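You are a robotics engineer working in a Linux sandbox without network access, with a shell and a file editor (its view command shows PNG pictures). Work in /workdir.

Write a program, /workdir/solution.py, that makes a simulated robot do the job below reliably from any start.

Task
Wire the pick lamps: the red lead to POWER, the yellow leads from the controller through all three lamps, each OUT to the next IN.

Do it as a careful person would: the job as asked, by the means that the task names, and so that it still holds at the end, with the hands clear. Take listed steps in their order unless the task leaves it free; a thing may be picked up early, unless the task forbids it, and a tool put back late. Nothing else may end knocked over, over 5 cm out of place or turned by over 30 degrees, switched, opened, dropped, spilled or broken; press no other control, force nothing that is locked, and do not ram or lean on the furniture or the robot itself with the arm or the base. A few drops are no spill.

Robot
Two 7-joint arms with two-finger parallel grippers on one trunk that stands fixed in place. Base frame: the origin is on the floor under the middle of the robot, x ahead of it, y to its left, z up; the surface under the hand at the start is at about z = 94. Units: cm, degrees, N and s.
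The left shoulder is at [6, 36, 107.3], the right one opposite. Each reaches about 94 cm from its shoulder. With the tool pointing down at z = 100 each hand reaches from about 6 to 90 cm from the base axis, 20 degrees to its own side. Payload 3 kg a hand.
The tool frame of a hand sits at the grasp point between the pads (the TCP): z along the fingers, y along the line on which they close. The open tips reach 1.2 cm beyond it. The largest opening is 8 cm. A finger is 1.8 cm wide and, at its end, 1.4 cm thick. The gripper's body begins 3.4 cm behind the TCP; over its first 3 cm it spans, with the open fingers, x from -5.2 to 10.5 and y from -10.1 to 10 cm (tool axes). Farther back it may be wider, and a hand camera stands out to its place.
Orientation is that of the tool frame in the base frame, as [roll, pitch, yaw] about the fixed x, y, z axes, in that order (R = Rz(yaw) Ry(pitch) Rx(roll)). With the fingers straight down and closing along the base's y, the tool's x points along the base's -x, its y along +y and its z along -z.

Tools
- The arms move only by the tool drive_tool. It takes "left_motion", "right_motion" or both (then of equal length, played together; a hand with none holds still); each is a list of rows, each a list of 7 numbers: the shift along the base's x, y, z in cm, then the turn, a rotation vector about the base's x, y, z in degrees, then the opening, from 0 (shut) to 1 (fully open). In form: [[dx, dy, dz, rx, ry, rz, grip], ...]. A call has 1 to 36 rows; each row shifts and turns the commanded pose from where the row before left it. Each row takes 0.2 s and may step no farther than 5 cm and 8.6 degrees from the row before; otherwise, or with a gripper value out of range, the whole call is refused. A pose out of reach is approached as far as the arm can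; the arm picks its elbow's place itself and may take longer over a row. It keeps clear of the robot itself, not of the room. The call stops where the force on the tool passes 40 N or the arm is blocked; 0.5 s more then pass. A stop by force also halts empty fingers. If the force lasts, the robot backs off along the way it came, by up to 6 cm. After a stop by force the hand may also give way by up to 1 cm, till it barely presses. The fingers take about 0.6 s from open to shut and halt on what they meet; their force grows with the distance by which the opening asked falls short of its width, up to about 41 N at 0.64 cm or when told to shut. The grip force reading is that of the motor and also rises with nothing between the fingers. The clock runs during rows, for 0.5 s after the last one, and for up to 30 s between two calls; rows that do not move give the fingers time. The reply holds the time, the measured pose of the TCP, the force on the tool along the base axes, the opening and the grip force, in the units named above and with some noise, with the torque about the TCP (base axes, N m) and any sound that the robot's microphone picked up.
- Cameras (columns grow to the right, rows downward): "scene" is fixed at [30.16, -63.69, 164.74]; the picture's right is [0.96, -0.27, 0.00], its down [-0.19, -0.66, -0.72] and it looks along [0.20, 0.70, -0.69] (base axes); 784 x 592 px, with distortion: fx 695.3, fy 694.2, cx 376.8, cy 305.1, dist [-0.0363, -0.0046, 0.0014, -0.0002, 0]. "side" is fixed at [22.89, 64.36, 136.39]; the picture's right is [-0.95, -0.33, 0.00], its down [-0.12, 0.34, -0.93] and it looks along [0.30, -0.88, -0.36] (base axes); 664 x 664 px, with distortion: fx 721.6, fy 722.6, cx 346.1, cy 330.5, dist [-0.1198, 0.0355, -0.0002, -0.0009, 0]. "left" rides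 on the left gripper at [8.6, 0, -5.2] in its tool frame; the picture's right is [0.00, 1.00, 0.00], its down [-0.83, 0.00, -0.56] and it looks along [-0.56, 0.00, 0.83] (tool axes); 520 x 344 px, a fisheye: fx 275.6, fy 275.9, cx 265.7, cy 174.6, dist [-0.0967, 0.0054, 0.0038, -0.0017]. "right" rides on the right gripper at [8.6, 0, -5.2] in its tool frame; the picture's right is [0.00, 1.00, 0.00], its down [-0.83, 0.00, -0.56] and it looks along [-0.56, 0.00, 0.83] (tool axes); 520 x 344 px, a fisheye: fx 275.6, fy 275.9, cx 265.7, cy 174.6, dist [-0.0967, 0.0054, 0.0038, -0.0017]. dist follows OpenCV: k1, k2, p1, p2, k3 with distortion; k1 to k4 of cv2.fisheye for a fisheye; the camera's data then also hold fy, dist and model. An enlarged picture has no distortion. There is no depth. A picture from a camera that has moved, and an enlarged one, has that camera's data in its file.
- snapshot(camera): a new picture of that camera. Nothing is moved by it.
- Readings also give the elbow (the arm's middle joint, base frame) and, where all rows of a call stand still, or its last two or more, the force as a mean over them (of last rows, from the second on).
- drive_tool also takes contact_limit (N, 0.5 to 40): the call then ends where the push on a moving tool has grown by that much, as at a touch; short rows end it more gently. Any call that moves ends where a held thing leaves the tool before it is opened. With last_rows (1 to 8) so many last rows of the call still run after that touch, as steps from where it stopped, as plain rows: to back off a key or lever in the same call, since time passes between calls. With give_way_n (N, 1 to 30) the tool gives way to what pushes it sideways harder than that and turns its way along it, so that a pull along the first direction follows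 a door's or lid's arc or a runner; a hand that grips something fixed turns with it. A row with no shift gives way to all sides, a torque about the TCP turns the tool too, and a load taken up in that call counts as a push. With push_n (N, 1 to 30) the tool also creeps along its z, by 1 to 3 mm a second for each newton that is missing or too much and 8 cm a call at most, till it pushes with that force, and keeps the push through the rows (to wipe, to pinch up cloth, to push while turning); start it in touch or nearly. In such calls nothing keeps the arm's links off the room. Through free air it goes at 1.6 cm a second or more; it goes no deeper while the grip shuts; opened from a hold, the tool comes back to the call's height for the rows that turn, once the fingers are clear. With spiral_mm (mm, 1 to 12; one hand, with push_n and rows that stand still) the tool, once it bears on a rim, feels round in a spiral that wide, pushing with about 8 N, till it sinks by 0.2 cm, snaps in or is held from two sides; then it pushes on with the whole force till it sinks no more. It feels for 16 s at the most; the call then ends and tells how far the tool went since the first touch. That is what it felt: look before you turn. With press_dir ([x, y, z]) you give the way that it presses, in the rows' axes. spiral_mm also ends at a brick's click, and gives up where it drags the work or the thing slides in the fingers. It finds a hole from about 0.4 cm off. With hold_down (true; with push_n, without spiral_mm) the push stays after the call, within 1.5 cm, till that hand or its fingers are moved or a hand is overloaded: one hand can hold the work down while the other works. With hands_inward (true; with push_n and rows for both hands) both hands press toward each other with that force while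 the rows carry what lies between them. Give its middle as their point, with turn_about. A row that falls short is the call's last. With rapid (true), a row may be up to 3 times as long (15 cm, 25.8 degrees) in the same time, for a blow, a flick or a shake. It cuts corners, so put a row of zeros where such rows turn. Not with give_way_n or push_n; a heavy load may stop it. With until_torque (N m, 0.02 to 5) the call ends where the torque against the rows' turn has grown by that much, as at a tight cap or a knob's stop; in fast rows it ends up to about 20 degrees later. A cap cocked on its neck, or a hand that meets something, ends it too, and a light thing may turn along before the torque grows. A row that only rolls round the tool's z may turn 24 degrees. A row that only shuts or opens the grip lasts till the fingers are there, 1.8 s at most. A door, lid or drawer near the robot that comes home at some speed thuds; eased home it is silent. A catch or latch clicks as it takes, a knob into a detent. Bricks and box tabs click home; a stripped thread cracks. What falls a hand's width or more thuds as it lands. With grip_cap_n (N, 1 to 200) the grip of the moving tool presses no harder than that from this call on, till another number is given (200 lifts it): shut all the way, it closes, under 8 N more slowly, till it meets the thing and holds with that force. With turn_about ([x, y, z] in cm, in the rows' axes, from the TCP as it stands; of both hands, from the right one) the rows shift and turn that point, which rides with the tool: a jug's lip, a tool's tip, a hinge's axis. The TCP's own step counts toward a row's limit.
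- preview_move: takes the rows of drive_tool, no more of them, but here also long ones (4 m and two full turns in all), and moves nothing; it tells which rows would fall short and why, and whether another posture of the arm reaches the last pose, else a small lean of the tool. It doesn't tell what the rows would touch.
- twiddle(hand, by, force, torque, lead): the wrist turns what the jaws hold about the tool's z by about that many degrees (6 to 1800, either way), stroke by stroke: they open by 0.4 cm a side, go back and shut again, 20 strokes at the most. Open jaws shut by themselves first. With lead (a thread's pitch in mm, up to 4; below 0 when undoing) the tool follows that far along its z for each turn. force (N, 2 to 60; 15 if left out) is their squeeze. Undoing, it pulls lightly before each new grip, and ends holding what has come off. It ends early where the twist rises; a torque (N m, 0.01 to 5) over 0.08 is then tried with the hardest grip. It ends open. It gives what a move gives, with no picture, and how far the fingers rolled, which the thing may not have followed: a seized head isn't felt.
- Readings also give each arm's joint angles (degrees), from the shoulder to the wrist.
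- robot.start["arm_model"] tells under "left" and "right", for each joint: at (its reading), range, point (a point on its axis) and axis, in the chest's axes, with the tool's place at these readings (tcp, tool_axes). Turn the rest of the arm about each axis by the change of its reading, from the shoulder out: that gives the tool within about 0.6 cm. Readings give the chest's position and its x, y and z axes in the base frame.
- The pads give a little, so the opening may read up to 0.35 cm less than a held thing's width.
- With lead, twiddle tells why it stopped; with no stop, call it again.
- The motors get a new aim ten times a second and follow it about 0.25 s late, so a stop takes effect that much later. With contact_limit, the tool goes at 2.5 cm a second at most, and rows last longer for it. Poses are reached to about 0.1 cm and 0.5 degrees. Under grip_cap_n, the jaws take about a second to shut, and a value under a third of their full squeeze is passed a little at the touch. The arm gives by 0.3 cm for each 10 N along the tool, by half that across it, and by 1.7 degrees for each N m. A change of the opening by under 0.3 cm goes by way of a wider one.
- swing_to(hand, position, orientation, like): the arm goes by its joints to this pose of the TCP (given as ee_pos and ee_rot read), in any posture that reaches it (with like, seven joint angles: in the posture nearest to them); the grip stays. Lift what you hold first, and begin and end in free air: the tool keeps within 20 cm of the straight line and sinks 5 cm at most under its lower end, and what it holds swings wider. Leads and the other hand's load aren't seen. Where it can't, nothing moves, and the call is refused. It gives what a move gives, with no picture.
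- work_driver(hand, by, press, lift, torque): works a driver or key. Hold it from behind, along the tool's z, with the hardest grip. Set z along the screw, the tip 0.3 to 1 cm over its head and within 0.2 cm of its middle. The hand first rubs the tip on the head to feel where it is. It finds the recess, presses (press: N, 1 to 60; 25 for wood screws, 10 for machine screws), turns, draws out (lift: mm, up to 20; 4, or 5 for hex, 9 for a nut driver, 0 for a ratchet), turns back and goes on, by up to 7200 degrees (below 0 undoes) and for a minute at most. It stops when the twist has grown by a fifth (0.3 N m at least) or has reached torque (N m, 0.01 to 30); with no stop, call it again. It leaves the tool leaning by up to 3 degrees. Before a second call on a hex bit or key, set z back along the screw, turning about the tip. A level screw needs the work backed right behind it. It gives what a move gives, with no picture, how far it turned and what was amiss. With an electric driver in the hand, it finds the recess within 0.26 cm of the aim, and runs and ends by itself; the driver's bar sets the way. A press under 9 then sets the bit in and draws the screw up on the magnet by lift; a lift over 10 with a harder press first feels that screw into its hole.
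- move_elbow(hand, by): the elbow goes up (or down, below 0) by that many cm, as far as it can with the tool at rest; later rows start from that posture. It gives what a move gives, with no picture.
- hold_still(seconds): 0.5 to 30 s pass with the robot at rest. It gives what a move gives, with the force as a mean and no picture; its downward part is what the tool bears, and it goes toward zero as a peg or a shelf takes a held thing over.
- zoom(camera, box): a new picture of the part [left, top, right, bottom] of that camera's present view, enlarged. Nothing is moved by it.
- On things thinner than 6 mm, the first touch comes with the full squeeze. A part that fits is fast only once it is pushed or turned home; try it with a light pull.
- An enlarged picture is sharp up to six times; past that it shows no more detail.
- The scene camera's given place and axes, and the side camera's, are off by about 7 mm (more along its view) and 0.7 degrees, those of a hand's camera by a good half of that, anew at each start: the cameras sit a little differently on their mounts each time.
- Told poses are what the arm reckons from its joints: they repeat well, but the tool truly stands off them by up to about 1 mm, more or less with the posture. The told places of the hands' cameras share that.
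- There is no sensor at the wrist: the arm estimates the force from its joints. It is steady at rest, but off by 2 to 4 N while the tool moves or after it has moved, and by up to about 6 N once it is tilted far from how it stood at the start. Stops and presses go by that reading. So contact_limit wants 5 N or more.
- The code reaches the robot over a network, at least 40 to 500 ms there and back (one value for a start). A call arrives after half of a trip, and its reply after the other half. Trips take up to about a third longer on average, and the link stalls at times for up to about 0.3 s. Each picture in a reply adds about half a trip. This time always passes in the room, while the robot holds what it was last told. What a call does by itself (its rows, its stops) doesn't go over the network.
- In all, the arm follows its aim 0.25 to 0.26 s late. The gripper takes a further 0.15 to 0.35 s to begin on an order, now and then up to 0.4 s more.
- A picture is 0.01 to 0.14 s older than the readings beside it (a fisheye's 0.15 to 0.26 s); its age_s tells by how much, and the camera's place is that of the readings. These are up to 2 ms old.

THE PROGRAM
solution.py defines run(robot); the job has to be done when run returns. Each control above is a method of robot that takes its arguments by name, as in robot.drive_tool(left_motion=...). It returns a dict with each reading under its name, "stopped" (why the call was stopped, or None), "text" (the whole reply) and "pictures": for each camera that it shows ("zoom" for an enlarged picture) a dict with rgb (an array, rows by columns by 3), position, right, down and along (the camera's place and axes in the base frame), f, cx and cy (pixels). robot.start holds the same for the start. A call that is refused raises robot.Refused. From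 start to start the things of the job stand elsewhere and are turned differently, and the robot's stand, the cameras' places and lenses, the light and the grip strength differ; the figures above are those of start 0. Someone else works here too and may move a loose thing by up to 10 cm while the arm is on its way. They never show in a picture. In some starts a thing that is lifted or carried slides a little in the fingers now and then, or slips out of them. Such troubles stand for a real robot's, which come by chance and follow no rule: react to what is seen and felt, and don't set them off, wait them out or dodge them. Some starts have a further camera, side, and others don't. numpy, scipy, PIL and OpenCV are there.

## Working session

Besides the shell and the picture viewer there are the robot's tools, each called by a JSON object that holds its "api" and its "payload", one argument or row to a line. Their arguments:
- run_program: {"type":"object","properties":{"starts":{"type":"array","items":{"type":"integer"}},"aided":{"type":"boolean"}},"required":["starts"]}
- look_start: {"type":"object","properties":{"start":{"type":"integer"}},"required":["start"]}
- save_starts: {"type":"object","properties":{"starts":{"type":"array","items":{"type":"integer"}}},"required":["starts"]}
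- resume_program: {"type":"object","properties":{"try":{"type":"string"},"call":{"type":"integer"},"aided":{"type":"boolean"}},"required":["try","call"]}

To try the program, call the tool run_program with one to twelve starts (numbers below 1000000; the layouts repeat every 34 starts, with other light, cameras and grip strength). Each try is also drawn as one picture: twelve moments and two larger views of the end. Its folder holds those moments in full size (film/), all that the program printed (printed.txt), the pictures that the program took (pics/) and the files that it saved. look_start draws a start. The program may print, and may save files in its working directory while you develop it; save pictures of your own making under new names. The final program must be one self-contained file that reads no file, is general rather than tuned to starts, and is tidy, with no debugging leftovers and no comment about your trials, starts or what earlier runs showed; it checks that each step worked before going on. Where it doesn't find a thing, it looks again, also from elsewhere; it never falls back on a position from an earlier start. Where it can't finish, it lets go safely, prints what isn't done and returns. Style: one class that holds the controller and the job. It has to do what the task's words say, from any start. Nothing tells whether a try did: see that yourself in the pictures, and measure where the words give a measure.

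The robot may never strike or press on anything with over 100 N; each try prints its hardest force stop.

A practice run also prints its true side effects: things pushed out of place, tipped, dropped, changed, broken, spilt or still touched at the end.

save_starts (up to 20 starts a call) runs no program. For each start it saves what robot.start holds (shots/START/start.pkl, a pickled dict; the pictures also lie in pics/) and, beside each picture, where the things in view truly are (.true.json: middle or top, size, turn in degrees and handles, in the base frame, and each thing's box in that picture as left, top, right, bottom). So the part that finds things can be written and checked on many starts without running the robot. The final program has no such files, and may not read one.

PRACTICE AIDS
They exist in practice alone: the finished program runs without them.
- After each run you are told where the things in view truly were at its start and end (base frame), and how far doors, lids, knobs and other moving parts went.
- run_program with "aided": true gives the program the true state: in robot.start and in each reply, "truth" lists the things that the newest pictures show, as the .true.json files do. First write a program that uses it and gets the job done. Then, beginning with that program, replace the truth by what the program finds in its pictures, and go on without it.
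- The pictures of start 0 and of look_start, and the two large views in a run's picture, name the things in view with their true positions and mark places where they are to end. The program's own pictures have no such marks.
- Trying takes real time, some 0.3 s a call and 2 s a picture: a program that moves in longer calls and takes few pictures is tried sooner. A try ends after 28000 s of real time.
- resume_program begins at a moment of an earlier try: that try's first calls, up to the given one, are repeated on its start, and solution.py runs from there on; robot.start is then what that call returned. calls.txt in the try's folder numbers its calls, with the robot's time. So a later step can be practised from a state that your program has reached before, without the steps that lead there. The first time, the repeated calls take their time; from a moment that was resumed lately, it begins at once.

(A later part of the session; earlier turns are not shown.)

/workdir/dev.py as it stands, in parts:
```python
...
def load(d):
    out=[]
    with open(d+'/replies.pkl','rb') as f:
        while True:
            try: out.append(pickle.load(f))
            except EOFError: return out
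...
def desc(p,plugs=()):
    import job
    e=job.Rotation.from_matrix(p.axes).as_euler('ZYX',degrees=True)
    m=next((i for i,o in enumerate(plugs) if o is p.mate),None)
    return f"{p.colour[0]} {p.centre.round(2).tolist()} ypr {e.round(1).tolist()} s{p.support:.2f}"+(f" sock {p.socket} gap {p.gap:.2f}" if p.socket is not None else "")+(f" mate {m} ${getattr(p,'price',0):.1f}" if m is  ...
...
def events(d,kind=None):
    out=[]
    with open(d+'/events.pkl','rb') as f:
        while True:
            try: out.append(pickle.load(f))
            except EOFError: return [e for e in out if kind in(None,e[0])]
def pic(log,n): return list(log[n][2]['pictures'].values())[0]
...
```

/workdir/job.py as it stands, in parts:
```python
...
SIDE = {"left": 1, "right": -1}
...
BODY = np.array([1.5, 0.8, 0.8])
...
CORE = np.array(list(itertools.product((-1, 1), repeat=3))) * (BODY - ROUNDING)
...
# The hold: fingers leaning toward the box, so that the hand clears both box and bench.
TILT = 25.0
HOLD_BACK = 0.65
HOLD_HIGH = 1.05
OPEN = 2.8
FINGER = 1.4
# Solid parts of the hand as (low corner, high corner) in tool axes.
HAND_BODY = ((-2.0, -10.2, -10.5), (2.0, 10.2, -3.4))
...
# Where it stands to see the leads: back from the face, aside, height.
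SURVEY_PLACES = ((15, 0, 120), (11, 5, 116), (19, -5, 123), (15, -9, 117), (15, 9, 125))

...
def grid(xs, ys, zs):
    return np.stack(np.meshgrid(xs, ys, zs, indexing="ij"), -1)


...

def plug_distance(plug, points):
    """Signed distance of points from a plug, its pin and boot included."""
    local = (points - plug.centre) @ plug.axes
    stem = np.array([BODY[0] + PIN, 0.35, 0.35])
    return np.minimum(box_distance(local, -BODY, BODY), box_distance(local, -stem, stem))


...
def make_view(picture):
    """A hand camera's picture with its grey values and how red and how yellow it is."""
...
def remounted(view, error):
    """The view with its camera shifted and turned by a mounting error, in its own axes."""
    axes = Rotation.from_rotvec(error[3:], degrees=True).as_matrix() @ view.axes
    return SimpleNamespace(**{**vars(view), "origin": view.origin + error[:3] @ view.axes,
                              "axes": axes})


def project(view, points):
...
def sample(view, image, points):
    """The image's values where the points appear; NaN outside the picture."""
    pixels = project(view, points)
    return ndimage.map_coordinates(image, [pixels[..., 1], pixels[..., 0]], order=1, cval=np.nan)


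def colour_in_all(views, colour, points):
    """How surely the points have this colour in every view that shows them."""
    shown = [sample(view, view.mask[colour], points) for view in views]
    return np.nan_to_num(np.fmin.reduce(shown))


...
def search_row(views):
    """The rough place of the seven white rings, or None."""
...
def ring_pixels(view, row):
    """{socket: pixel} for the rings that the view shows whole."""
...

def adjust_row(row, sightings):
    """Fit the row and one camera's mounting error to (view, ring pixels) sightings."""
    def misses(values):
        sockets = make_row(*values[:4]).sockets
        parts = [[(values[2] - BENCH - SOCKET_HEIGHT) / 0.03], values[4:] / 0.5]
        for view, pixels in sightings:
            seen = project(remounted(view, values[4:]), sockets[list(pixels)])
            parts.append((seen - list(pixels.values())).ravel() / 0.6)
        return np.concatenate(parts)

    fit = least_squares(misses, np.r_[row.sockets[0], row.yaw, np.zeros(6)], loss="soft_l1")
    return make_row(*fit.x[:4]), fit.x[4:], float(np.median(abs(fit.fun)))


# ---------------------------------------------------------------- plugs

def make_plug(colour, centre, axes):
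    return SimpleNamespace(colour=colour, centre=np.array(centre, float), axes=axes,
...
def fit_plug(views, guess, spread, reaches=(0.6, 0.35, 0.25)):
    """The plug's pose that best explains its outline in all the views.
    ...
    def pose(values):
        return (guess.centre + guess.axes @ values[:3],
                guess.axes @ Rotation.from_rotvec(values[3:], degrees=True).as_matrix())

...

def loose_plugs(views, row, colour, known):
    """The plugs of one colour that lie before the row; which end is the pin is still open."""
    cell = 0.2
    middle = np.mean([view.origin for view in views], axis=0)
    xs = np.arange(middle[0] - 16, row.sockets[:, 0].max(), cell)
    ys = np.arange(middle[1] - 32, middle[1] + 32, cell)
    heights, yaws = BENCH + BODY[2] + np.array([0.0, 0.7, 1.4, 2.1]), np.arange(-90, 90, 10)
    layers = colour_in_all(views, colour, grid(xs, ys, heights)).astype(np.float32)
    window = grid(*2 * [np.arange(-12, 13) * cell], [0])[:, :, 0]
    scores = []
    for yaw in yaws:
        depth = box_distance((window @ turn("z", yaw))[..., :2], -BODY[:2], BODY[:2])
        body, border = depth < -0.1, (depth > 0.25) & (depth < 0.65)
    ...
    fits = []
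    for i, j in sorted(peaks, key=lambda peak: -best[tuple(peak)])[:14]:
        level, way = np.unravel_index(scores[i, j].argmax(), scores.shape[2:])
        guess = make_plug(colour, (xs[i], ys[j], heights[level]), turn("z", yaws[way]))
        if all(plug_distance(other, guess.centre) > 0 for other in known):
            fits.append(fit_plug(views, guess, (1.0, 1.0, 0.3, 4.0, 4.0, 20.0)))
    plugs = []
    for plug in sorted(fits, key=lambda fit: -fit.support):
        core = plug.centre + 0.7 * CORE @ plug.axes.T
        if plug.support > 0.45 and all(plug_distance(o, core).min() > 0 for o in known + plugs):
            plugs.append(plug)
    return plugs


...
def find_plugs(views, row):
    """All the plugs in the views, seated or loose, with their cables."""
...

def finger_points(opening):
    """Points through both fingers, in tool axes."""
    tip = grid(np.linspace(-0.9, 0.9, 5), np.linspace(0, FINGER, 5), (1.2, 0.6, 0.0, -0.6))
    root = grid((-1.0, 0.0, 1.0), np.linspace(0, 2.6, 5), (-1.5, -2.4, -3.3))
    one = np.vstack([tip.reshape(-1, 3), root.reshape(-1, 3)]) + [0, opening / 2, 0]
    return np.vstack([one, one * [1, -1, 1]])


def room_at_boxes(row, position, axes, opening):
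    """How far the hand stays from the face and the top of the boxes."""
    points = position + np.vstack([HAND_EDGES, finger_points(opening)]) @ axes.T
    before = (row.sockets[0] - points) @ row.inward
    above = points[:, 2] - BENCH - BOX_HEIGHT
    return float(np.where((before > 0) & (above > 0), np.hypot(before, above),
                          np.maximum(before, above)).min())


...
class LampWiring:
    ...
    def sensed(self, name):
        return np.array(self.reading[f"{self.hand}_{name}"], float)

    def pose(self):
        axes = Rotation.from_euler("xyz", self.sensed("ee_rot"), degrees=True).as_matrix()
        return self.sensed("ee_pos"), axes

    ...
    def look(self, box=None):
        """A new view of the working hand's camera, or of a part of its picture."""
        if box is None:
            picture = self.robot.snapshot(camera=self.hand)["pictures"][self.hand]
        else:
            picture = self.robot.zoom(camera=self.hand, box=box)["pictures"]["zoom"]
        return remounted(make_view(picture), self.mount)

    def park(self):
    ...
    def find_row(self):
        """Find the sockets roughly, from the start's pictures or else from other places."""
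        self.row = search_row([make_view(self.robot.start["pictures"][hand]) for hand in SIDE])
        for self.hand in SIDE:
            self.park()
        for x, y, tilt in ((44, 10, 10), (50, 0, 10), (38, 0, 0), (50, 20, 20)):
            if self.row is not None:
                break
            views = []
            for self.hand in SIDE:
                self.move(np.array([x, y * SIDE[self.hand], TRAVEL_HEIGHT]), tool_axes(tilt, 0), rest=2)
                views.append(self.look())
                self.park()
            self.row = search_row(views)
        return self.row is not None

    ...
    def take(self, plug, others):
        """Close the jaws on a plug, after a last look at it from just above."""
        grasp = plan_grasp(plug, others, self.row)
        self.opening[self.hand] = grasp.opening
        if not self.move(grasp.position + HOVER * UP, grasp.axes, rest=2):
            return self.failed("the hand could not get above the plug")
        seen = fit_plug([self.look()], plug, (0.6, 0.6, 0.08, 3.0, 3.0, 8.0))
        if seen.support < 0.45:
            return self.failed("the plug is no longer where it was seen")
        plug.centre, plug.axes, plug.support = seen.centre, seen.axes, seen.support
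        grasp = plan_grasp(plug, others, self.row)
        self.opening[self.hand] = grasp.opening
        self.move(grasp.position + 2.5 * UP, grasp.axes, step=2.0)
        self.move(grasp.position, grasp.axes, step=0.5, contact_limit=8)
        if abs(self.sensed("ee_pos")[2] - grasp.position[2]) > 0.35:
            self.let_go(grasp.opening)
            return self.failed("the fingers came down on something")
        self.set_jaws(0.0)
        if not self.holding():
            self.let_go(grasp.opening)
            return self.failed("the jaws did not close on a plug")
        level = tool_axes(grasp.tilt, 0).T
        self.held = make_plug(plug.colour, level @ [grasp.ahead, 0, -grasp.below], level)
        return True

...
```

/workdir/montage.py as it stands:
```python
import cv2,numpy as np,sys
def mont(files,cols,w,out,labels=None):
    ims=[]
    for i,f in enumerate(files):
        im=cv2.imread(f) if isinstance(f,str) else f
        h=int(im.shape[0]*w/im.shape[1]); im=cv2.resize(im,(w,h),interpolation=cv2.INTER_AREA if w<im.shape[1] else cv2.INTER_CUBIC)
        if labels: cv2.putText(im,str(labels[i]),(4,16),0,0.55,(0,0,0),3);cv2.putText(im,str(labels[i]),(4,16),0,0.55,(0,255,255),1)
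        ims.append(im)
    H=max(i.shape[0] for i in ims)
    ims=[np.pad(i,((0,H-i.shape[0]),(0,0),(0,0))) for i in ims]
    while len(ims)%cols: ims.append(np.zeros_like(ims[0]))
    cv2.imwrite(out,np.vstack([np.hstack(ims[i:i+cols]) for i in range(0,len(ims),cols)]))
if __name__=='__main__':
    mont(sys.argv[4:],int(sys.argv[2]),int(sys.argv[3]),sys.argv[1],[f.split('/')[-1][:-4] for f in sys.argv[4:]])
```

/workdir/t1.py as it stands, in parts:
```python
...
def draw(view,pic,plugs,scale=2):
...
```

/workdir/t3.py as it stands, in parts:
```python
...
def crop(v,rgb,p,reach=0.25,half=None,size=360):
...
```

View /workdir/v/t2.png

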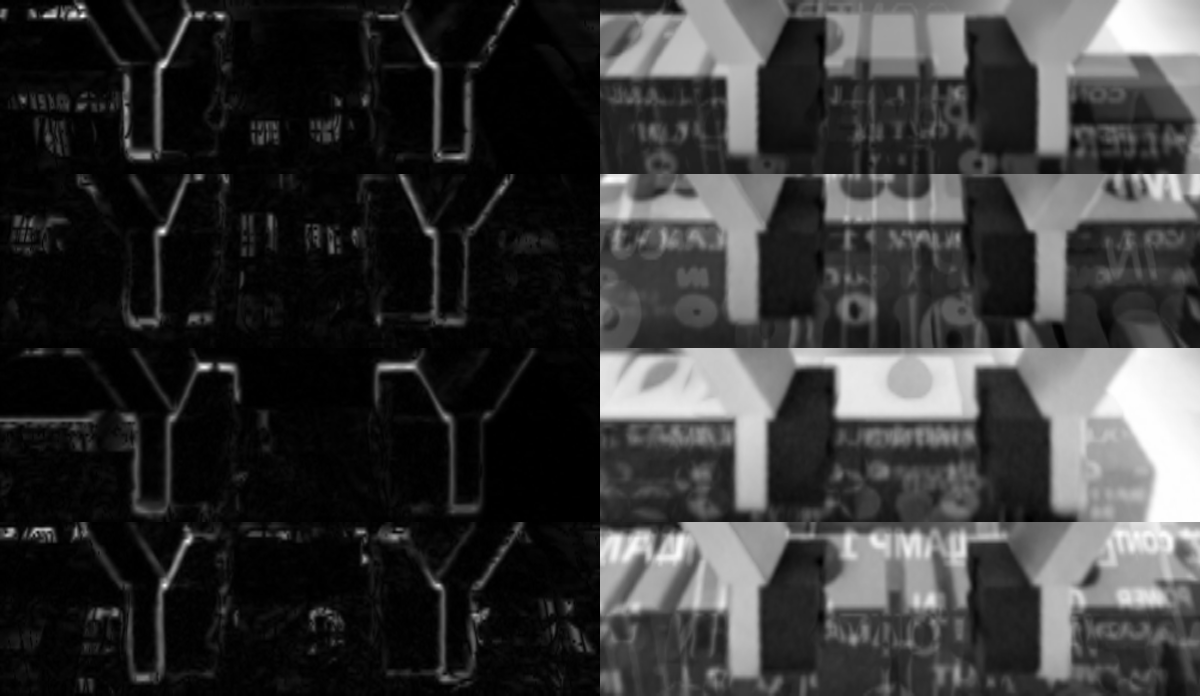

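```bash
cd /workdir && cp job.py job_v1.py && python - <<'EOF'
import re
s=open('job.py').read()
def rep(a,b,n=1):
    global s
    assert s.count(a)==n,(a,s.count(a))
    s=s.replace(a,b)
rep('''TILT = 25.0
HOLD_BACK = 0.65
HOLD_HIGH = 1.05
OPEN = 2.8
FINGER = 1.4
''','''TILT = 26.0
HOLD_BACK = 0.85
HOLD_HIGH = 1.05
OPEN = 2.8
FINGER = 1.4
PAD = 0.9
''')
rep('''SURVEY_PLACES = ((15, 0, 120), (11, 5, 116), (19, -5, 123), (15, -9, 117), (15, 9, 125))''',
    '''SURVEY_PLACES = ((13, 0, 120), (10, 5, 116), (18, -5, 123), (11, -9, 117), (16, 9, 125))''')
# finger points move up to geometry
fp=s[s.index('def finger_points'):s.index('def room_at_boxes')]
rep(fp,'')
rep('def plug_distance(plug, points):',fp+'def plug_distance(plug, points):')
rep('''def colour_in_all(''','''def cover(view, bodies):
    """The pixels of the view that convex bodies, given by their points, would cover."""
    covered = np.zeros(view.grey.shape, np.uint8)
    for points in bodies:
        cv2.fillConvexPoly(covered, cv2.convexHull(project(view, points).round().astype(np.int32)), 1)
    return cv2.dilate(covered, np.ones((3, 3), np.uint8))


def without_fingers(view):
    """The view with all that the fingers hide marked as unseen."""
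    position, axes, opening = view.hand
    hidden = cover(view, np.split(position + finger_points(opening) @ axes.T, 2)) > 0
    for image in (view.grey, *view.mask.values()):
        image[hidden] = np.nan
    return view


def colour_in_all(''')
rep('''def adjust_row(row, sightings):
    """Fit the row and one camera's mounting error to (view, ring pixels) sightings."""
''','''def jaws_column(view):
    """A point midway between the fingers, and the picture's column in which that middle shows."""
    position, axes, opening = view.hand
    ys = np.arange(-7, 7, 0.02)
    light = sample(view, np.log(view.grey + 20), position + grid([0.9], ys, (0, 0.3, 0.6))[0] @ axes.T)
    slope = np.nan_to_num(ndimage.gaussian_filter1d(light.mean(1), 3, order=1))
    edges = [ys[np.argmax(side * slope * (abs(side * ys - opening / 2 - PAD) < 0.7))] for side in (1, -1)]
    return (position + axes @ [0.9, 0, 0.3],
            project(view, position + axes @ [0.9, np.mean(edges), 0.3])[0])


def adjust_row(row, sightings):
    """Fit the row and one camera's mounting error to (view, ring pixels) sightings."""
''')
rep('''            parts.append((seen - list(pixels.values())).ravel() / 0.6)
        return np.concatenate(parts)

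    fit = least_squares(misses, np.r_[row.sockets[0], row.yaw, np.zeros(6)], loss="soft_l1")
''','''            parts.append((seen - list(pixels.values())).ravel() / 0.6)
        for view, point, column in jaws:
            parts.append((project(remounted(view, values[4:]), point)[:1] - column) / 0.6)
        return np.concatenate(parts)

    jaws = []
    fit = least_squares(misses, np.r_[row.sockets[0], row.yaw, np.zeros(6)], loss="soft_l1")
    jaws = [(view, *jaws_column(remounted(view, fit.x[4:]))) for view, _ in sightings]
    fit = least_squares(misses, fit.x, loss="soft_l1")
''')
rep('''def loose_plugs(views, row, colour, known):''','''def is_new_plug(views, row, plug, known):
    """Whether a fit lies before the boxes and is more than a known plug, seen at a wrong depth."""
    core = plug.centre + 0.7 * CORE @ plug.axes.T
    if ((core - row.sockets[0]) @ row.inward).max() > 0:
        return False
    if any(plug_distance(other, core).min() < 0 for other in known):
        return False
    bodies = [other.centre + np.sign(CORE) * BODY @ other.axes.T for other in known]
    unexplained = [view.mask[plug.colour] * (1 - cover(view, bodies)) for view in views]
    return max(np.nan_to_num(sample(view, image, core)).mean()
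               for view, image in zip(views, unexplained)) > 0.65


def loose_plugs(views, row, colour, known):''')
rep('''        core = plug.centre + 0.7 * CORE @ plug.axes.T
        if plug.support > 0.45 and all(plug_distance(o, core).min() > 0 for o in known + plugs):
''','''        if plug.support > 0.45 and is_new_plug(views, row, plug, known + plugs):
''')
rep('''    xs = np.arange(middle[0] - 16, row.sockets[:, 0].max(), cell)''','''    xs = np.arange(middle[0] - 18, row.sockets[:, 0].max() - BODY[1], cell)''')
rep('''        return remounted(make_view(picture), self.mount)
''','''        view = remounted(make_view(picture), self.mount)
        view.hand = (*self.pose(), float(self.sensed("opening")))
        return view
''')
rep('''            views.append(self.look())
        return views''','''            views.append(without_fingers(self.look()))
        return views''')
rep('seen = fit_plug([self.look()], plug,','seen = fit_plug([without_fingers(self.look())], plug,')
open('job.py','w').write(s)
EOF
cat > t10.py <<'EOF'
"""re-run find_plugs on recorded surveys: t10.py dir[,dir] [call numbers]"""
from t2 import *
from t3 import crop
def view_at(log,n,mount,mask=True):
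    h=log[n][1]['camera']; q=next(log[k][2] for k in range(n,-1,-1) if log[k][0] not in('snapshot','zoom'))
    v=remounted(make_view(dev.pic(log,n)),mount)
    v.hand=(np.array(q[h+'_ee_pos']),Rotation.from_euler('xyz',q[h+'_ee_rot'],degrees=True).as_matrix(),q[h+'_opening'])
    return without_fingers(v) if mask else v
def recorded(d,only=()):
    log=dev.load(d)
    for name,n,res,args,mount,row in dev.events(d,'find_plugs'):
        if only and str(n) not in only: continue
        ns=[i for i in range(1,n+1) if log[i][0]=='snapshot'][-2:]
        yield n,res,[view_at(log,i,mount) for i in ns],[dev.pic(log,i) for i in ns],row
if __name__=='__main__':
  ims=[];lab=[]
  for d in sys.argv[1].split(','):
    for n,res,views,pics,row in recorded(d,sys.argv[2:]):
        t=time.time(); P=find_plugs(views,row)
        print(d[5:],n,'t %.1f'%(time.time()-t),len(res),'->',len(P),' '.join(f"{p.socket}:{p.gap:.2f}/{p.support:.2f}" for p in P if p.socket is not None),'| loose',' '.join(f"{p.colour[0]}({p.centre[0]:.1f},{p.centre[1]:.1f},{p.centre[2]:.1f})/{p.support:.2f}" for p in P if p.socket is None))
        if os.environ.get('V'):
            for i,p in enumerate(P): print('   ',i,desc(p,P))
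        if os.environ.get('C'):
            for k in os.environ['C'].split(','): ims+=[crop(v,q['rgb'],P[int(k)]) for v,q in zip(views,pics)]
        else: ims+=[draw(v,pp['rgb'],P)[40:600] for v,pp in zip(views,pics)]
  if os.environ.get('C'): mont(ims[:12],4,360,'v/t2.png',None)
  else: mont(ims[:6],2,800,'v/t2.png',None)
EOF
cat > t12.py <<'EOF'
"""calibration on recorded runs"""
from t10 import *
import job_v1
for d in sys.argv[1:]:
    log=dev.load(d); out={}
    row=search_row([make_view(log[0][2]['pictures'][h]) for h in SIDE])
    for h in SIDE:
        ns=[n for n,(name,kw,r) in enumerate(log) if name=='snapshot' and kw['camera']==h][:4]
        S=[(v,ring_pixels(v,row)) for v in [view_at(log,n,np.zeros(6),False) for n in ns]]; S=[s for s in S if s[1]]
        r0,m0,e0=job_v1.adjust_row(row,S); r,m,e=adjust_row(row,S)
        res=[]
        for v,_ in S:
            w=remounted(v,m); p,c=jaws_column(w); res.append(round(float(project(w,p)[0]-c),1))
        print(d[5:],h,r0.sockets[0].round(2),round(r0.yaw,2),round(e0,2),'->',r.sockets[0].round(2),round(r.yaw,2),m.round(2),round(e,2),res)
EOF
python t12.py runs/012_start0 runs/012_start1 runs/011_start{2,8,11,14,19,22} & python t10.py runs/012_start0,runs/012_start1 | cut -c1-260; wait
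```

```text
012_start0 left [64.35 11.09 97.6 ] -0.2 0.16 -> [64.35 11.1  97.6 ] -0.2 [-0.02  0.06  0.38  0.13 -0.34  0.36] 0.2 [0.0, -0.3, -0.9, 3.0]
012_start0 right [64.3 11.1 97.6] -0.04 0.25 -> [64.26 11.15 97.6 ] 0.04 [-0.23  0.27 -0.71 -0.17 -0.02  0.13] 0.25 [0.0, 0.3, -0.6, 0.3]
012_start1 left [64.2 16.3 97.6] -0.04 0.19 -> [64.2  16.18 97.6 ] -0.05 [-0.43  0.33  0.43 -0.32 -0.43  0.09] 0.31 [-0.3, -2.5, 3.0, 0.0]
012_start1 right [64.14 16.21 97.6 ] 0.2 0.2 -> [64.15 16.2  97.6 ] 0.18 [-0.28 -0.27 -0.01  0.03 -0.15 -0.14] 0.21 [0.0, -0.3, 1.4, -0.6]
011_start2 left [59.56 21.08 97.6 ] -0.11 0.21 -> [59.55 21.15 97.6 ] -0.11 [ 0.33  0.06  0.57  0.21  0.4  -0.06] 0.25 [0.3, 3.1, -3.2, -0.3]
011_start2 right [59.26 21.36 97.6 ] 0.21 0.17 -> [59.27 21.29 97.6 ] 0.19 [ 0.12  0.27 -0.08  0.31 -0.13  0.19] 0.21 [-0.3, 1.2, -0.3, -0.3]
011_start8 left [64.35 21.32 97.6 ] 0.08 0.15 -> [64.36 21.2  97.6 ] 0.06 [-0.13 -0.18  0.61  0.58 -0.49 -0.07] 0.27 [-0.6, 1.3, -0.6, -0.3]
011_start8 right [64.47 21.12 97.61] -0.2 0.15 -> [64.48 21.05 97.61] -0.22 [-0.22 -0.07  0.95  0.23 -0.04 -0.16] 0.16 [0.0, -0.3, 0.6, 0.0]
011_start11 left [69.38  6.25 97.6 ] 0.02 0.15 -> [69.39  6.19 97.6 ] 0.01 [-0.42 -0.13 -0.23 -0.24 -0.13  0.18] 0.14 [0.0, 1.4, -2.6, -0.3]
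011_start11 right [69.19  6.22 97.6 ] 0.15 0.15 -> [69.19  6.22 97.6 ] 0.15 [ 0.21  0.18 -0.04  0.37  0.13  0.2 ] 0.15 [0.0, 0.3, 0.0, -0.3]
011_start14 left [59.11 11.15 97.6 ] 0.01 0.16 -> [59.1  11.15 97.6 ] 0.01 [-0.45  0.45  0.84  0.41  0.28 -0.06] 0.16 [0.6, -2.9, 2.6, -0.6]
011_start14 right [59.34 11.14 97.6 ] -0.04 0.16 -> [59.34 11.15 97.6 ] -0.04 [ 0.02 -0.36  0.6   0.1  -0.16 -0.23] 0.18 [-0.3, -0.3, 0.3, -0.3]
011_start19 left [69.35 21.29 97.6 ] 0.17 0.17 -> [69.36 21.24 97.6 ] 0.17 [-0.08  0.05  1.34  0.24  0.04  0.17] 0.16 [0.0, 2.4, -1.7, -0.3]
011_start19 right [69.26 21.24 97.6 ] 0.05 0.13 -> [69.26 21.19 97.6 ] 0.04 [-0.04  0.01 -0.62  0.14 -0.22  0.36] 0.13 [0.0, 0.0, 0.3, -0.3]
011_start22 left [59.11 21.4  97.59] 0.25 0.21 -> [59.11 21.28 97.6 ] 0.25 [ 0.39 -0.12  0.51  0.37 -0.08  0.09] 0.33 [-0.3, -2.1, 3.9, -0.3]
011_start22 right [59.32 21.25 97.6 ] -0.1 0.16 -> [59.33 21.19 97.6 ] -0.13 [-0.02  0.07 -0.08  0.24  0.19  0.32] 0.19 [0.0, -0.6, 0.6, 0.0]
012_start0 17 t 2.1 5 -> 5  | loose r(58.0,10.8,94.8)/0.85 y(55.3,-2.6,94.8)/0.86 y(52.6,-17.2,94.8)/0.81 y(55.9,5.4,94.8)/0.78 y(53.6,-9.2,94.8)/0.75
012_start0 36 t 1.9 5 -> 5 0:-0.01/0.78 | loose y(55.4,5.4,94.8)/0.82 y(55.2,-2.6,94.8)/0.82 y(52.6,-17.2,94.8)/0.82 y(53.6,-9.3,94.8)/0.73
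012_start0 40 t 2.4 6 -> 6 0:0.07/0.87 | loose y(55.3,-2.6,94.8)/0.84 y(52.6,-17.2,94.8)/0.81 y(53.6,-9.3,94.8)/0.80 y(53.4,-23.2,94.8)/0.78 y(55.4,5.5,94.8)/0.67
012_start0 59 t 2.6 6 -> 6 0:0.09/0.87 1:0.00/0.86 | loose y(52.6,-17.2,94.8)/0.81 y(53.6,-9.3,94.8)/0.81 y(53.4,-23.3,94.8)/0.80 y(57.7,-4.4,94.8)/0.74
012_start0 78 t 2.4 6 -> 6 0:0.10/0.86 1:-0.04/0.87 2:0.01/0.87 | loose y(53.6,-9.3,94.8)/0.82 y(53.4,-23.3,94.8)/0.81 y(52.6,-17.2,94.8)/0.80
012_start0 93 t 2.5 10 -> 7 0:-0.02/0.84 1:0.01/0.87 2:-0.04/0.83 | loose y(53.7,-9.3,94.8)/0.88 y(52.7,-17.2,94.8)/0.78 y(50.5,-30.7,94.8)/0.74 y(53.5,-23.3,94.8)/0.68
012_start0 112 t 2.6 8 -> 6 0:0.03/0.91 1:-0.04/0.82 2:0.01/0.87 | loose y(55.1,-19.1,94.8)/0.85 y(53.5,-23.3,94.8)/0.79 y(50.5,-30.7,94.8)/0.75
012_start0 135 t 2.4 8 -> 6 0:0.03/0.88 1:0.01/0.81 2:0.01/0.87 4:-0.02/0.86 | loose y(50.6,-30.7,94.8)/0.74 y(53.5,-23.3,94.8)/0.73
012_start0 139 t 2.5 9 -> 7 0:0.14/0.86 1:0.01/0.88 2:0.02/0.88 3:0.00/0.82 4:0.05/0.89 | loose y(53.5,-23.3,94.8)/0.91 y(50.5,-30.7,94.8)/0.78
012_start0 158 t 2.5 9 -> 6 0:0.05/0.89 1:-0.00/0.87 2:-0.02/0.89 3:0.04/0.82 4:0.03/0.88 | loose y(52.8,-33.1,94.8)/0.91
012_start0 177 t 2.3 9 -> 6 0:0.10/0.89 1:-0.03/0.89 2:0.00/0.89 3:0.04/0.81 4:0.05/0.87 6:0.02/0.87 | loose 
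012_start1 17 t 2.6 6 -> 6  | loose r(56.5,16.0,94.8)/0.78 y(52.6,-11.3,94.8)/0.90 y(50.3,-3.6,94.8)/0.85 y(56.7,4.7,94.8)/0.71 y(56.8,12.8,94.8)/0.70 y(57.7,-16.2,96.6)/0.52
012_start1 27 t 2.0 5 -> 5  | loose r(56.5,16.0,94.8)/0.81 y(50.3,-3.5,94.8)/0.94 y(56.9,12.8,94.8)/0.83 y(56.7,4.8,94.8)/0.82 y(52.6,-11.2,94.8)/0.82
012_start1 46 t 2.1 5 -> 5 0:0.09/0.86 | loose y(50.3,-3.5,94.8)/0.96 y(52.6,-11.3,94.8)/0.88 y(56.9,12.7,94.8)/0.80 y(56.7,4.7,94.8)/0.76
012_start1 50 t 2.8 7 -> 7 0:0.17/0.84 | loose y(50.3,-3.7,94.8)/0.92 y(52.6,-11.3,94.9)/0.85 y(58.8,-17.8,94.9)/0.81 y(56.8,12.6,94.8)/0.81 y(56.6,4.8,94.9)/0.69 y(57.3,-25.6,94.9)/0.64
012_start1 69 t 2.8 8 -> 7 0:0.08/0.87 1:-0.04/0.82 | loose y(50.3,-3.7,94.8)/0.99 y(52.7,-11.3,94.8)/0.87 y(60.0,2.4,94.8)/0.73 y(58.8,-17.8,94.8)/0.70 y(57.3,-25.7,94.8)/0.70
012_start1 86 t 2.6 6 -> 6 0:0.13/0.88 1:0.04/0.80 | loose y(52.6,-11.2,94.8)/0.96 y(50.3,-3.6,94.8)/0.78 y(58.8,-17.7,94.8)/0.76 y(55.6,2.4,94.8)/0.70
012_start1 105 t 2.6 6 -> 6 0:0.08/0.88 1:0.02/0.83 2:0.05/0.87 | loose y(52.6,-11.2,94.8)/0.90 y(50.3,-3.5,94.8)/0.84 y(58.7,-17.6,94.9)/0.76
012_start1 120 t 2.7 10 -> 7 0:-0.03/0.86 1:-0.09/0.88 2:-0.10/0.86 | loose y(52.9,-11.4,94.8)/0.83 y(57.5,-25.6,94.8)/0.65 y(59.5,-17.9,94.8)/0.64 y(50.4,-3.7,94.8)/0.62
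012_start1 139 t 2.7 8 -> 7 0:-0.04/0.89 1:-0.05/0.88 2:-0.03/0.88 | loose y(55.1,-3.6,94.8)/0.81 y(57.5,-25.7,94.8)/0.74 y(58.9,-17.8,94.8)/0.72 y(55.5,-13.0,94.8)/0.70
012_start1 158 t 2.8 8 -> 7 0:-0.03/0.89 1:-0.03/0.88 2:-0.00/0.90 3:-0.00/0.79 | loose y(57.5,-25.6,94.8)/0.80 y(58.9,-17.8,94.8)/0.71 y(56.2,-13.5,94.8)/0.70
012_start1 177 t 2.7 8 -> 7 0:-0.02/0.89 1:-0.05/0.90 2:-0.03/0.89 3:-0.02/0.81 4:-0.04/0.84 | loose y(57.5,-25.7,94.8)/0.81 y(58.9,-17.8,94.8)/0.70
012_start1 181 t 2.7 10 -> 7 0:0.07/0.82 1:-0.06/0.88 2:-0.06/0.88 3:-0.06/0.85 4:-0.01/0.87 | loose y(58.9,-17.8,94.8)/0.86 y(57.5,-25.6,94.8)/0.69
012_start1 186 t 2.7 9 -> 7 0:-0.00/0.90 1:-0.02/0.89 2:-0.02/0.89 3:-0.01/0.88 4:0.02/0.88 | loose y(57.5,-25.7,94.8)/0.80 y(58.9,-17.8,94.8)/0.71
012_start1 192 t 2.6 10 -> 7 0:0.09/0.83 1:-0.08/0.88 2:-0.03/0.86 3:-0.05/0.84 4:-0.00/0.87 | loose y(58.8,-17.8,94.9)/0.86 y(57.4,-25.7,94.9)/0.84
012_start1 211 t 2.6 11 -> 7 0:0.09/0.83 1:-0.07/0.89 2:-0.03/0.88 3:-0.00/0.86 4:0.00/0.82 5:0.07/0.90 | loose y(57.5,-25.7,94.9)/0.83
012_start1 230 t 2.4 11 -> 6 0:-0.13/0.86 1:-0.06/0.88 2:-0.05/0.86 3:-0.01/0.85 4:0.02/0.83 5:0.06/0.90 | loose 
```

```bash
cd /workdir && cat > t13.py <<'EOF'
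from t10 import *
for d in sys.argv[1:]:
    log=dev.load(d)
    print(d,[k for k in log[6][2].keys()])
    for h in SIDE:
        ns=[n for n,(name,kw,r) in enumerate(log) if name=='snapshot' and kw['camera']==h][:7]
        for n in ns:
            v=view_at(log,n,np.zeros(6),False); pos,ax,_=v.hand
            print(h,n,((v.origin-pos)@ax).round(2),(v.axes@ax)[0].round(4),log[n-1][2][h+'_ee_rot'],log[n][2].get(h+'_ee_rot'),log[n-1][2]['clock'],log[n][2].get('clock'),dev.pic(log,n).get('age_s'))
EOF
python t13.py runs/012_start1 runs/011_start22
```

```text
runs/012_start1 ['stopped', 'text', 'taken', 'pictures']
left 6 [ 8.76  0.13 -5.2 ] [1.1e-03 1.0e+00 7.0e-04] [180.0, 0.0, -180.0] None 9.3 None 0.213
left 8 [ 8.67  0.19 -5.22] [ 1.1e-03  1.0e+00 -4.0e-04] [180.0, 24.0, -145.1] None 11.7 None 0.214
left 10 [ 8.8   0.01 -5.23] [ 9.e-04  1.e+00 -2.e-04] [-179.8, 24.0, 145.0] None 14.9 None 0.201
left 12 [ 8.77  0.13 -5.24] [-0.e+00  1.e+00  9.e-04] [179.7, 24.0, -179.9] None 17.1 None 0.202
left 15 [ 8.77  0.11 -5.16] [1.e-04 1.e+00 1.e-04] [179.8, -14.0, -179.8] None 20.4 None 0.206
left 17 [ 8.77  0.1  -5.16] [ 2.e-04  1.e+00 -6.e-04] [180.0, -13.9, 180.0] None 22.4 None 0.194
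left 19 [ 8.76  0.14 -5.24] [ 3.0000e-04  1.0001e+00 -6.0000e-04] [180.0, 24.7, -177.4] None 27.6 None 0.197
right 109 [ 8.71 -0.01 -5.15] [1.3e-03 1.0e+00 4.0e-04] [180.0, 0.0, -180.0] None 172.1 None 0.179
right 111 [ 8.69 -0.   -5.2 ] [ 8.0e-04  1.0e+00 -1.3e-03] [-179.9, 24.2, -145.1] None 174.5 None 0.189
right 113 [ 8.71 -0.06 -5.19] [ 1.9e-03  1.0e+00 -2.0e-04] [179.8, 23.9, 144.9] None 177.7 None 0.183
right 115 [ 8.67  0.01 -5.21] [ 0.e+00  1.e+00 -7.e-04] [-179.9, 23.9, 180.0] None 180.0 None 0.184
right 118 [ 8.67 -0.04 -5.15] [1.8e-03 1.0e+00 6.0e-04] [-179.7, -14.4, 179.8] None 183.0 None 0.166
right 120 [ 8.71  0.02 -5.18] [ 1.7e-03  1.0e+00 -2.0e-04] [179.9, -14.3, -179.7] None 185.1 None 0.188
right 122 [ 8.7  -0.   -5.19] [ 1.3e-03  1.0e+00 -4.0e-04] [-179.9, 24.9, -161.5] None 191.4 None 0.166
runs/011_start22 ['stopped', 'text', 'clock', 'left_ee_pos', 'left_ee_rot', 'left_ft_force', 'left_mean force', 'left_moment', 'left_opening', 'left_grasp_force', 'left_joint angles', 'left_elbow', 'right_ee_pos', 'right_ee_rot', 'right_ft_force', 'right_mean force', 'right_moment', 'right_opening', 'right_grasp_force', 'right_joint angles', 'right_elbow', "right joints allow a turn about the tool's z of", 'chest position', 'chest axes', 'pictures']
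left 20 [ 8.79  0.04 -5.19] [ 4.0e-04  1.0e+00 -2.5e-03] [180.0, 0.0, 180.0] None 27.9 None 0.219
left 22 [ 8.75  0.12 -5.27] [-6.e-04  1.e+00 -8.e-04] [-179.9, 24.0, -145.1] None 31.0 None 0.241
left 24 [ 8.77 -0.08 -5.26] [-0.0011  1.     -0.0023] [179.9, 24.2, 144.7] None 34.1 None 0.224
left 26 [ 8.78  0.06 -5.27] [-0.001   1.     -0.0022] [179.8, 23.8, 179.8] None 36.2 None 0.228
left 29 [ 8.76  0.03 -5.15] [ 5.0e-04  1.0e+00 -2.3e-03] [179.9, -14.1, -179.6] None 39.5 None 0.217
left 31 [ 8.79  0.06 -5.13] [ 2.0e-04  1.0e+00 -2.2e-03] [179.9, -14.1, -179.6] None 41.4 None 0.22
right 5 [ 8.65 -0.03 -5.15] [-6.0e-04  1.0e+00 -2.6e-03] [-179.8, -0.1, 180.0] None 8.9 None 0.201
right 7 [ 8.69 -0.   -5.19] [-5.0e-04  1.0e+00 -2.4e-03] [179.6, 24.1, -145.1] None 11.2 None 0.215
right 9 [ 8.64 -0.06 -5.18] [ 4.0e-04  1.0e+00 -2.6e-03] [-179.8, 24.3, 145.2] None 14.3 None 0.221
right 11 [ 8.69 -0.01 -5.17] [-0.0015  1.     -0.0011] [179.9, 23.7, 179.7] None 16.4 None 0.192
right 14 [ 8.64 -0.01 -5.16] [-3.0e-04  1.0e+00 -2.2e-03] [179.9, -14.3, -179.8] None 19.3 None 0.22
right 16 [ 8.69 -0.05 -5.15] [ 4.0e-04  1.0e+00 -1.2e-03] [-179.8, -14.1, 179.6] None 21.4 None 0.214
```

```bash
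cd /workdir && cat > t14.py <<'EOF'
from t10 import *
for n in range(0,34,3):
    s=pickle.load(open(f'shots/{n}/start.pkl','rb')); o=[]
    for h in SIDE:
        p=s['pictures'][h]; ax=Rotation.from_euler('xyz',s[h+'_ee_rot'],degrees=True).as_matrix()
        o.append((((np.array(p['position'])-s[h+'_ee_pos'])@ax).round(2).tolist(),(np.array(p['along'])@ax).round(3).tolist(),p['rgb'].shape[:2],round(p['f']),round(p['cx']),round(p['cy'])))
    print(n,*o)
log=dev.load('runs/012_start1')
for n,(name,kw,r) in enumerate(log):
    if name in('snapshot','zoom') and n%3==0:
        v=view_at(log,n,np.zeros(6),False); pos,ax,_=v.hand
        print(n,kw['camera'],pos,(v.origin-pos-ax@[8.6,0,-5.2]).round(2))
EOF
python t14.py
```

```text
0 ([8.66, -0.17, -5.18], [-0.563, 0.0, 0.826], (344, 520), 276, 266, 175) ([8.6, -0.03, -5.18], [-0.563, 0.001, 0.826], (344, 520), 276, 266, 175)
3 ([8.54, 0.13, -5.2], [-0.563, 0.001, 0.827], (344, 520), 276, 266, 175) ([8.64, 0.0, -5.15], [-0.562, 0.0, 0.827], (344, 520), 276, 266, 175)
6 ([8.66, 0.17, -5.2], [-0.562, 0.001, 0.827], (344, 520), 276, 266, 175) ([8.65, 0.02, -5.18], [-0.562, 0.002, 0.827], (344, 520), 276, 266, 175)
9 ([8.66, 0.16, -5.2], [-0.562, -0.001, 0.827], (344, 520), 276, 266, 175) ([8.66, 0.03, -5.15], [-0.563, -0.001, 0.826], (344, 520), 276, 266, 175)
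12 ([8.6, 0.2, -5.19], [-0.562, -0.0, 0.827], (344, 520), 276, 266, 175) ([8.66, 0.02, -5.18], [-0.562, 0.0, 0.827], (344, 520), 276, 266, 175)
15 ([8.75, -0.05, -5.17], [-0.562, 0.002, 0.827], (344, 520), 276, 266, 175) ([8.64, -0.03, -5.19], [-0.563, 0.002, 0.827], (344, 520), 276, 266, 175)
18 ([8.51, 0.08, -5.2], [-0.562, -0.0, 0.827], (344, 520), 276, 266, 175) ([8.62, 0.06, -5.19], [-0.562, 0.0, 0.827], (344, 520), 276, 266, 175)
21 ([8.54, 0.02, -5.19], [-0.563, 0.0, 0.827], (344, 520), 276, 266, 175) ([8.63, 0.01, -5.19], [-0.562, 0.001, 0.827], (344, 520), 276, 266, 175)
24 ([8.56, -0.08, -5.18], [-0.562, 0.001, 0.827], (344, 520), 276, 266, 175) ([8.59, -0.01, -5.16], [-0.562, 0.001, 0.827], (344, 520), 276, 266, 175)
27 ([8.81, 0.02, -5.17], [-0.563, 0.0, 0.826], (344, 520), 276, 266, 175) ([8.45, -0.01, -4.86], [-0.562, -0.0, 0.827], (344, 520), 276, 266, 175)
30 ([8.57, 0.1, -5.19], [-0.562, -0.001, 0.827], (344, 520), 276, 266, 175) ([8.64, 0.04, -5.18], [-0.562, -0.001, 0.827], (344, 520), 276, 266, 175)
33 ([8.46, -0.07, -5.18], [-0.563, -0.001, 0.826], (344, 520), 276, 266, 175) ([8.59, 0.02, -5.18], [-0.563, -0.001, 0.826], (344, 520), 276, 266, 175)
6 left [ 52.29   4.56 102.9 ] [-0.16  0.13 -0.  ]
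12 left [ 57.27   4.55 100.97] [-0.17  0.12 -0.03]
15 left [ 49.25   8.34 119.94] [-0.17  0.11  0.  ]
27 left [ 53.18  29.23 115.93] [-0.17  0.11  0.01]
36 left [58.87 16.33 97.59] [-0.17  0.14 -0.02]
48 left [ 49.22  14.96 120.04] [-0.18  0.12 -0.  ]
63 left [62.05  9.75 98.63] [-0.13  0.14 -0.05]
69 left [ 49.26  -1.   119.98] [-0.17  0.12 -0.01]
78 left [58.84  3.   97.52] [-0.13  0.12 -0.02]
84 left [ 53.2    4.05 116.02] [-0.16  0.13  0.01]
99 left [62.02  2.85 98.68] [-0.16  0.13 -0.02]
105 left [ 53.24  20.08 115.97] [-0.16  0.14 -0.  ]
111 right [ 50.17 -16.42 103.02] [-0.06 -0.05 -0.04]
120 right [ 49.2    0.88 119.99] [-0.11  0.02  0.01]
129 right [58.86 -3.51 97.63] [-0.1   0.04 -0.05]
141 right [ 54.42  -3.58 102.39] [-0.1   0.01 -0.07]
156 right [ 53.2  -10.05 115.99] [-0.09  0.   -0.04]
171 right [ 62.11 -10.4   98.67] [-0.08 -0.01 -0.05]
177 right [ 53.24   5.94 115.98] [-0.09 -0.02 -0.01]
186 right [ 53.28 -23.34 115.97] [-0.08 -0.01 -0.02]
192 right [ 45.32 -33.32 122.93] [-0.07  0.02 -0.07]
201 right [ 58.93 -16.75  97.5 ] [-0.08  0.01 -0.06]
213 right [ 56.93 -25.48 102.32] [-0.06  0.02 -0.02]
228 right [ 45.26 -17.39 123.04] [-0.08  0.03 -0.01]
```

```bash
cd /workdir && python - <<'EOF'
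s=open('t10.py').read()
s=s.replace('''    v=remounted(make_view(dev.pic(log,n)),mount)
''','''    v=make_view(dev.pic(log,n))
    if os.environ.get('OLD') is None: v.origin=np.array(q[h+'_ee_pos'])+Rotation.from_euler('xyz',q[h+'_ee_rot'],degrees=True).apply([8.6,0,-5.2])
    v=remounted(v,mount)
''')
open('t10.py','w').write(s)
EOF
python t12.py runs/012_start0 runs/012_start1 runs/011_start{2,8,11,14,19,22,30,33}
```

```text
012_start0 left [64.27 11.25 97.6 ] 0.17 0.15 -> [64.27 11.21 97.6 ] 0.17 [-0.21 -0.    0.33  0.15 -0.66  0.6 ] 0.19 [0.3, -0.3, -0.3, 0.3]
012_start0 right [64.19 11.21 97.59] 0.12 0.23 -> [64.22 11.17 97.6 ] 0.05 [-0.28  0.19 -0.73 -0.11 -0.14  0.09] 0.21 [-0.3, -0.3, 0.3, 0.0]
012_start1 left [64.36 16.15 97.6 ] -0.09 0.2 -> [64.36 16.13 97.6 ] -0.09 [-0.29  0.3   0.45 -0.31 -0.27  0.09] 0.2 [0.0, -0.3, 0.0, 0.3]
012_start1 right [64.31 16.17 97.6 ] -0.03 0.16 -> [64.32 16.16 97.6 ] -0.05 [-0.25 -0.27 -0.03 -0.1   0.06 -0.23] 0.16 [0.0, 0.0, 0.0, 0.3]
011_start2 left [59.4  21.17 97.6 ] -0.1 0.14 -> [59.4  21.17 97.6 ] -0.1 [ 0.26  0.07  0.53  0.1   0.34 -0.08] 0.15 [0.0, 0.3, 0.3, -0.3]
011_start2 right [59.26 21.37 97.6 ] 0.14 0.11 -> [59.27 21.27 97.6 ] 0.11 [ 0.16  0.2  -0.09  0.32 -0.05  0.13] 0.18 [0.0, 0.0, 0.0, 0.3]
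011_start8 left [64.31 21.13 97.6 ] 0.12 0.25 -> [64.31 21.15 97.6 ] 0.12 [ 0.03 -0.21  0.62  0.61 -0.37 -0.03] 0.24 [0.0, 0.3, 0.0, 0.0]
011_start8 right [64.46 21.16 97.61] -0.11 0.22 -> [64.48 21.07 97.61] -0.14 [-0.19 -0.15  0.95  0.32 -0.09 -0.13] 0.25 [0.0, 0.3, -0.3, -0.3]
011_start11 left [69.25  6.24 97.6 ] 0.12 0.13 -> [69.26  6.19 97.6 ] 0.11 [-0.41 -0.17 -0.22 -0.23 -0.19  0.23] 0.17 [-0.3, 0.3, 0.0, -0.3]
011_start11 right [69.23  6.16 97.6 ] 0.09 0.26 -> [69.23  6.2  97.6 ] 0.1 [ 0.25  0.18 -0.04  0.31  0.2   0.19] 0.27 [0.0, 0.0, -0.3, 0.3]
011_start14 left [59.28 11.17 97.6 ] -0.02 0.18 -> [59.28 11.16 97.6 ] -0.02 [-0.44  0.47  0.83  0.33  0.28 -0.09] 0.18 [0.0, 0.3, 0.3, -0.3]
011_start14 right [59.36 11.19 97.6 ] -0.05 0.14 -> [59.36 11.15 97.6 ] -0.06 [-0.   -0.43  0.59  0.13 -0.17 -0.24] 0.14 [-0.3, 0.0, 0.0, 0.0]
011_start19 left [69.26 21.28 97.6 ] 0.15 0.12 -> [69.27 21.23 97.6 ] 0.15 [-0.    0.05  1.34  0.24  0.06  0.13] 0.13 [-0.3, 0.0, -0.3, 0.3]
011_start19 right [69.26 21.23 97.61] 0.04 0.2 -> [69.27 21.18 97.61] 0.02 [ 0.01 -0.07 -0.63  0.19 -0.18  0.32] 0.21 [0.0, 0.0, 0.0, 0.0]
011_start22 left [59.33 21.34 97.59] 0.08 0.2 -> [59.33 21.25 97.59] 0.08 [ 0.47 -0.12  0.5   0.33  0.08  0.  ] 0.28 [-0.6, 0.0, 0.0, 0.0]
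011_start22 right [59.4  21.29 97.6 ] -0.18 0.2 -> [59.42 21.18 97.6 ] -0.22 [-0.02 -0.01 -0.06  0.32  0.24  0.25] 0.25 [-0.3, -0.3, -0.6, 0.3]
011_start30 left [69.31 11.25 97.6 ] 0.1 0.13 -> [69.31 11.22 97.6 ] 0.09 [ 0.18 -0.4   0.19  0.38 -0.28 -0.07] 0.13 [0.3, 0.0, 0.0, -0.3]
011_start30 right [69.23 11.18 97.6 ] 0.17 0.22 -> [69.23 11.18 97.6 ] 0.17 [-0.1   0.38  0.33  0.25 -0.37  0.12] 0.21 [0.0, 0.0, 0.0, 0.0]
011_start33 left [69.32 21.18 97.6 ] -0.04 0.17 -> [69.32 21.16 97.6 ] -0.04 [-0.03 -0.2   0.18 -0.09  0.06 -0.08] 0.18 [0.3, -0.3, -0.3, 0.0]
011_start33 right [69.32 21.2  97.59] 0.06 0.28 -> [69.31 21.24 97.59] 0.07 [-0.01  0.17 -0.16  0.23 -0.24 -0.25] 0.27 [0.0, 0.3, -0.3, 0.3]
```

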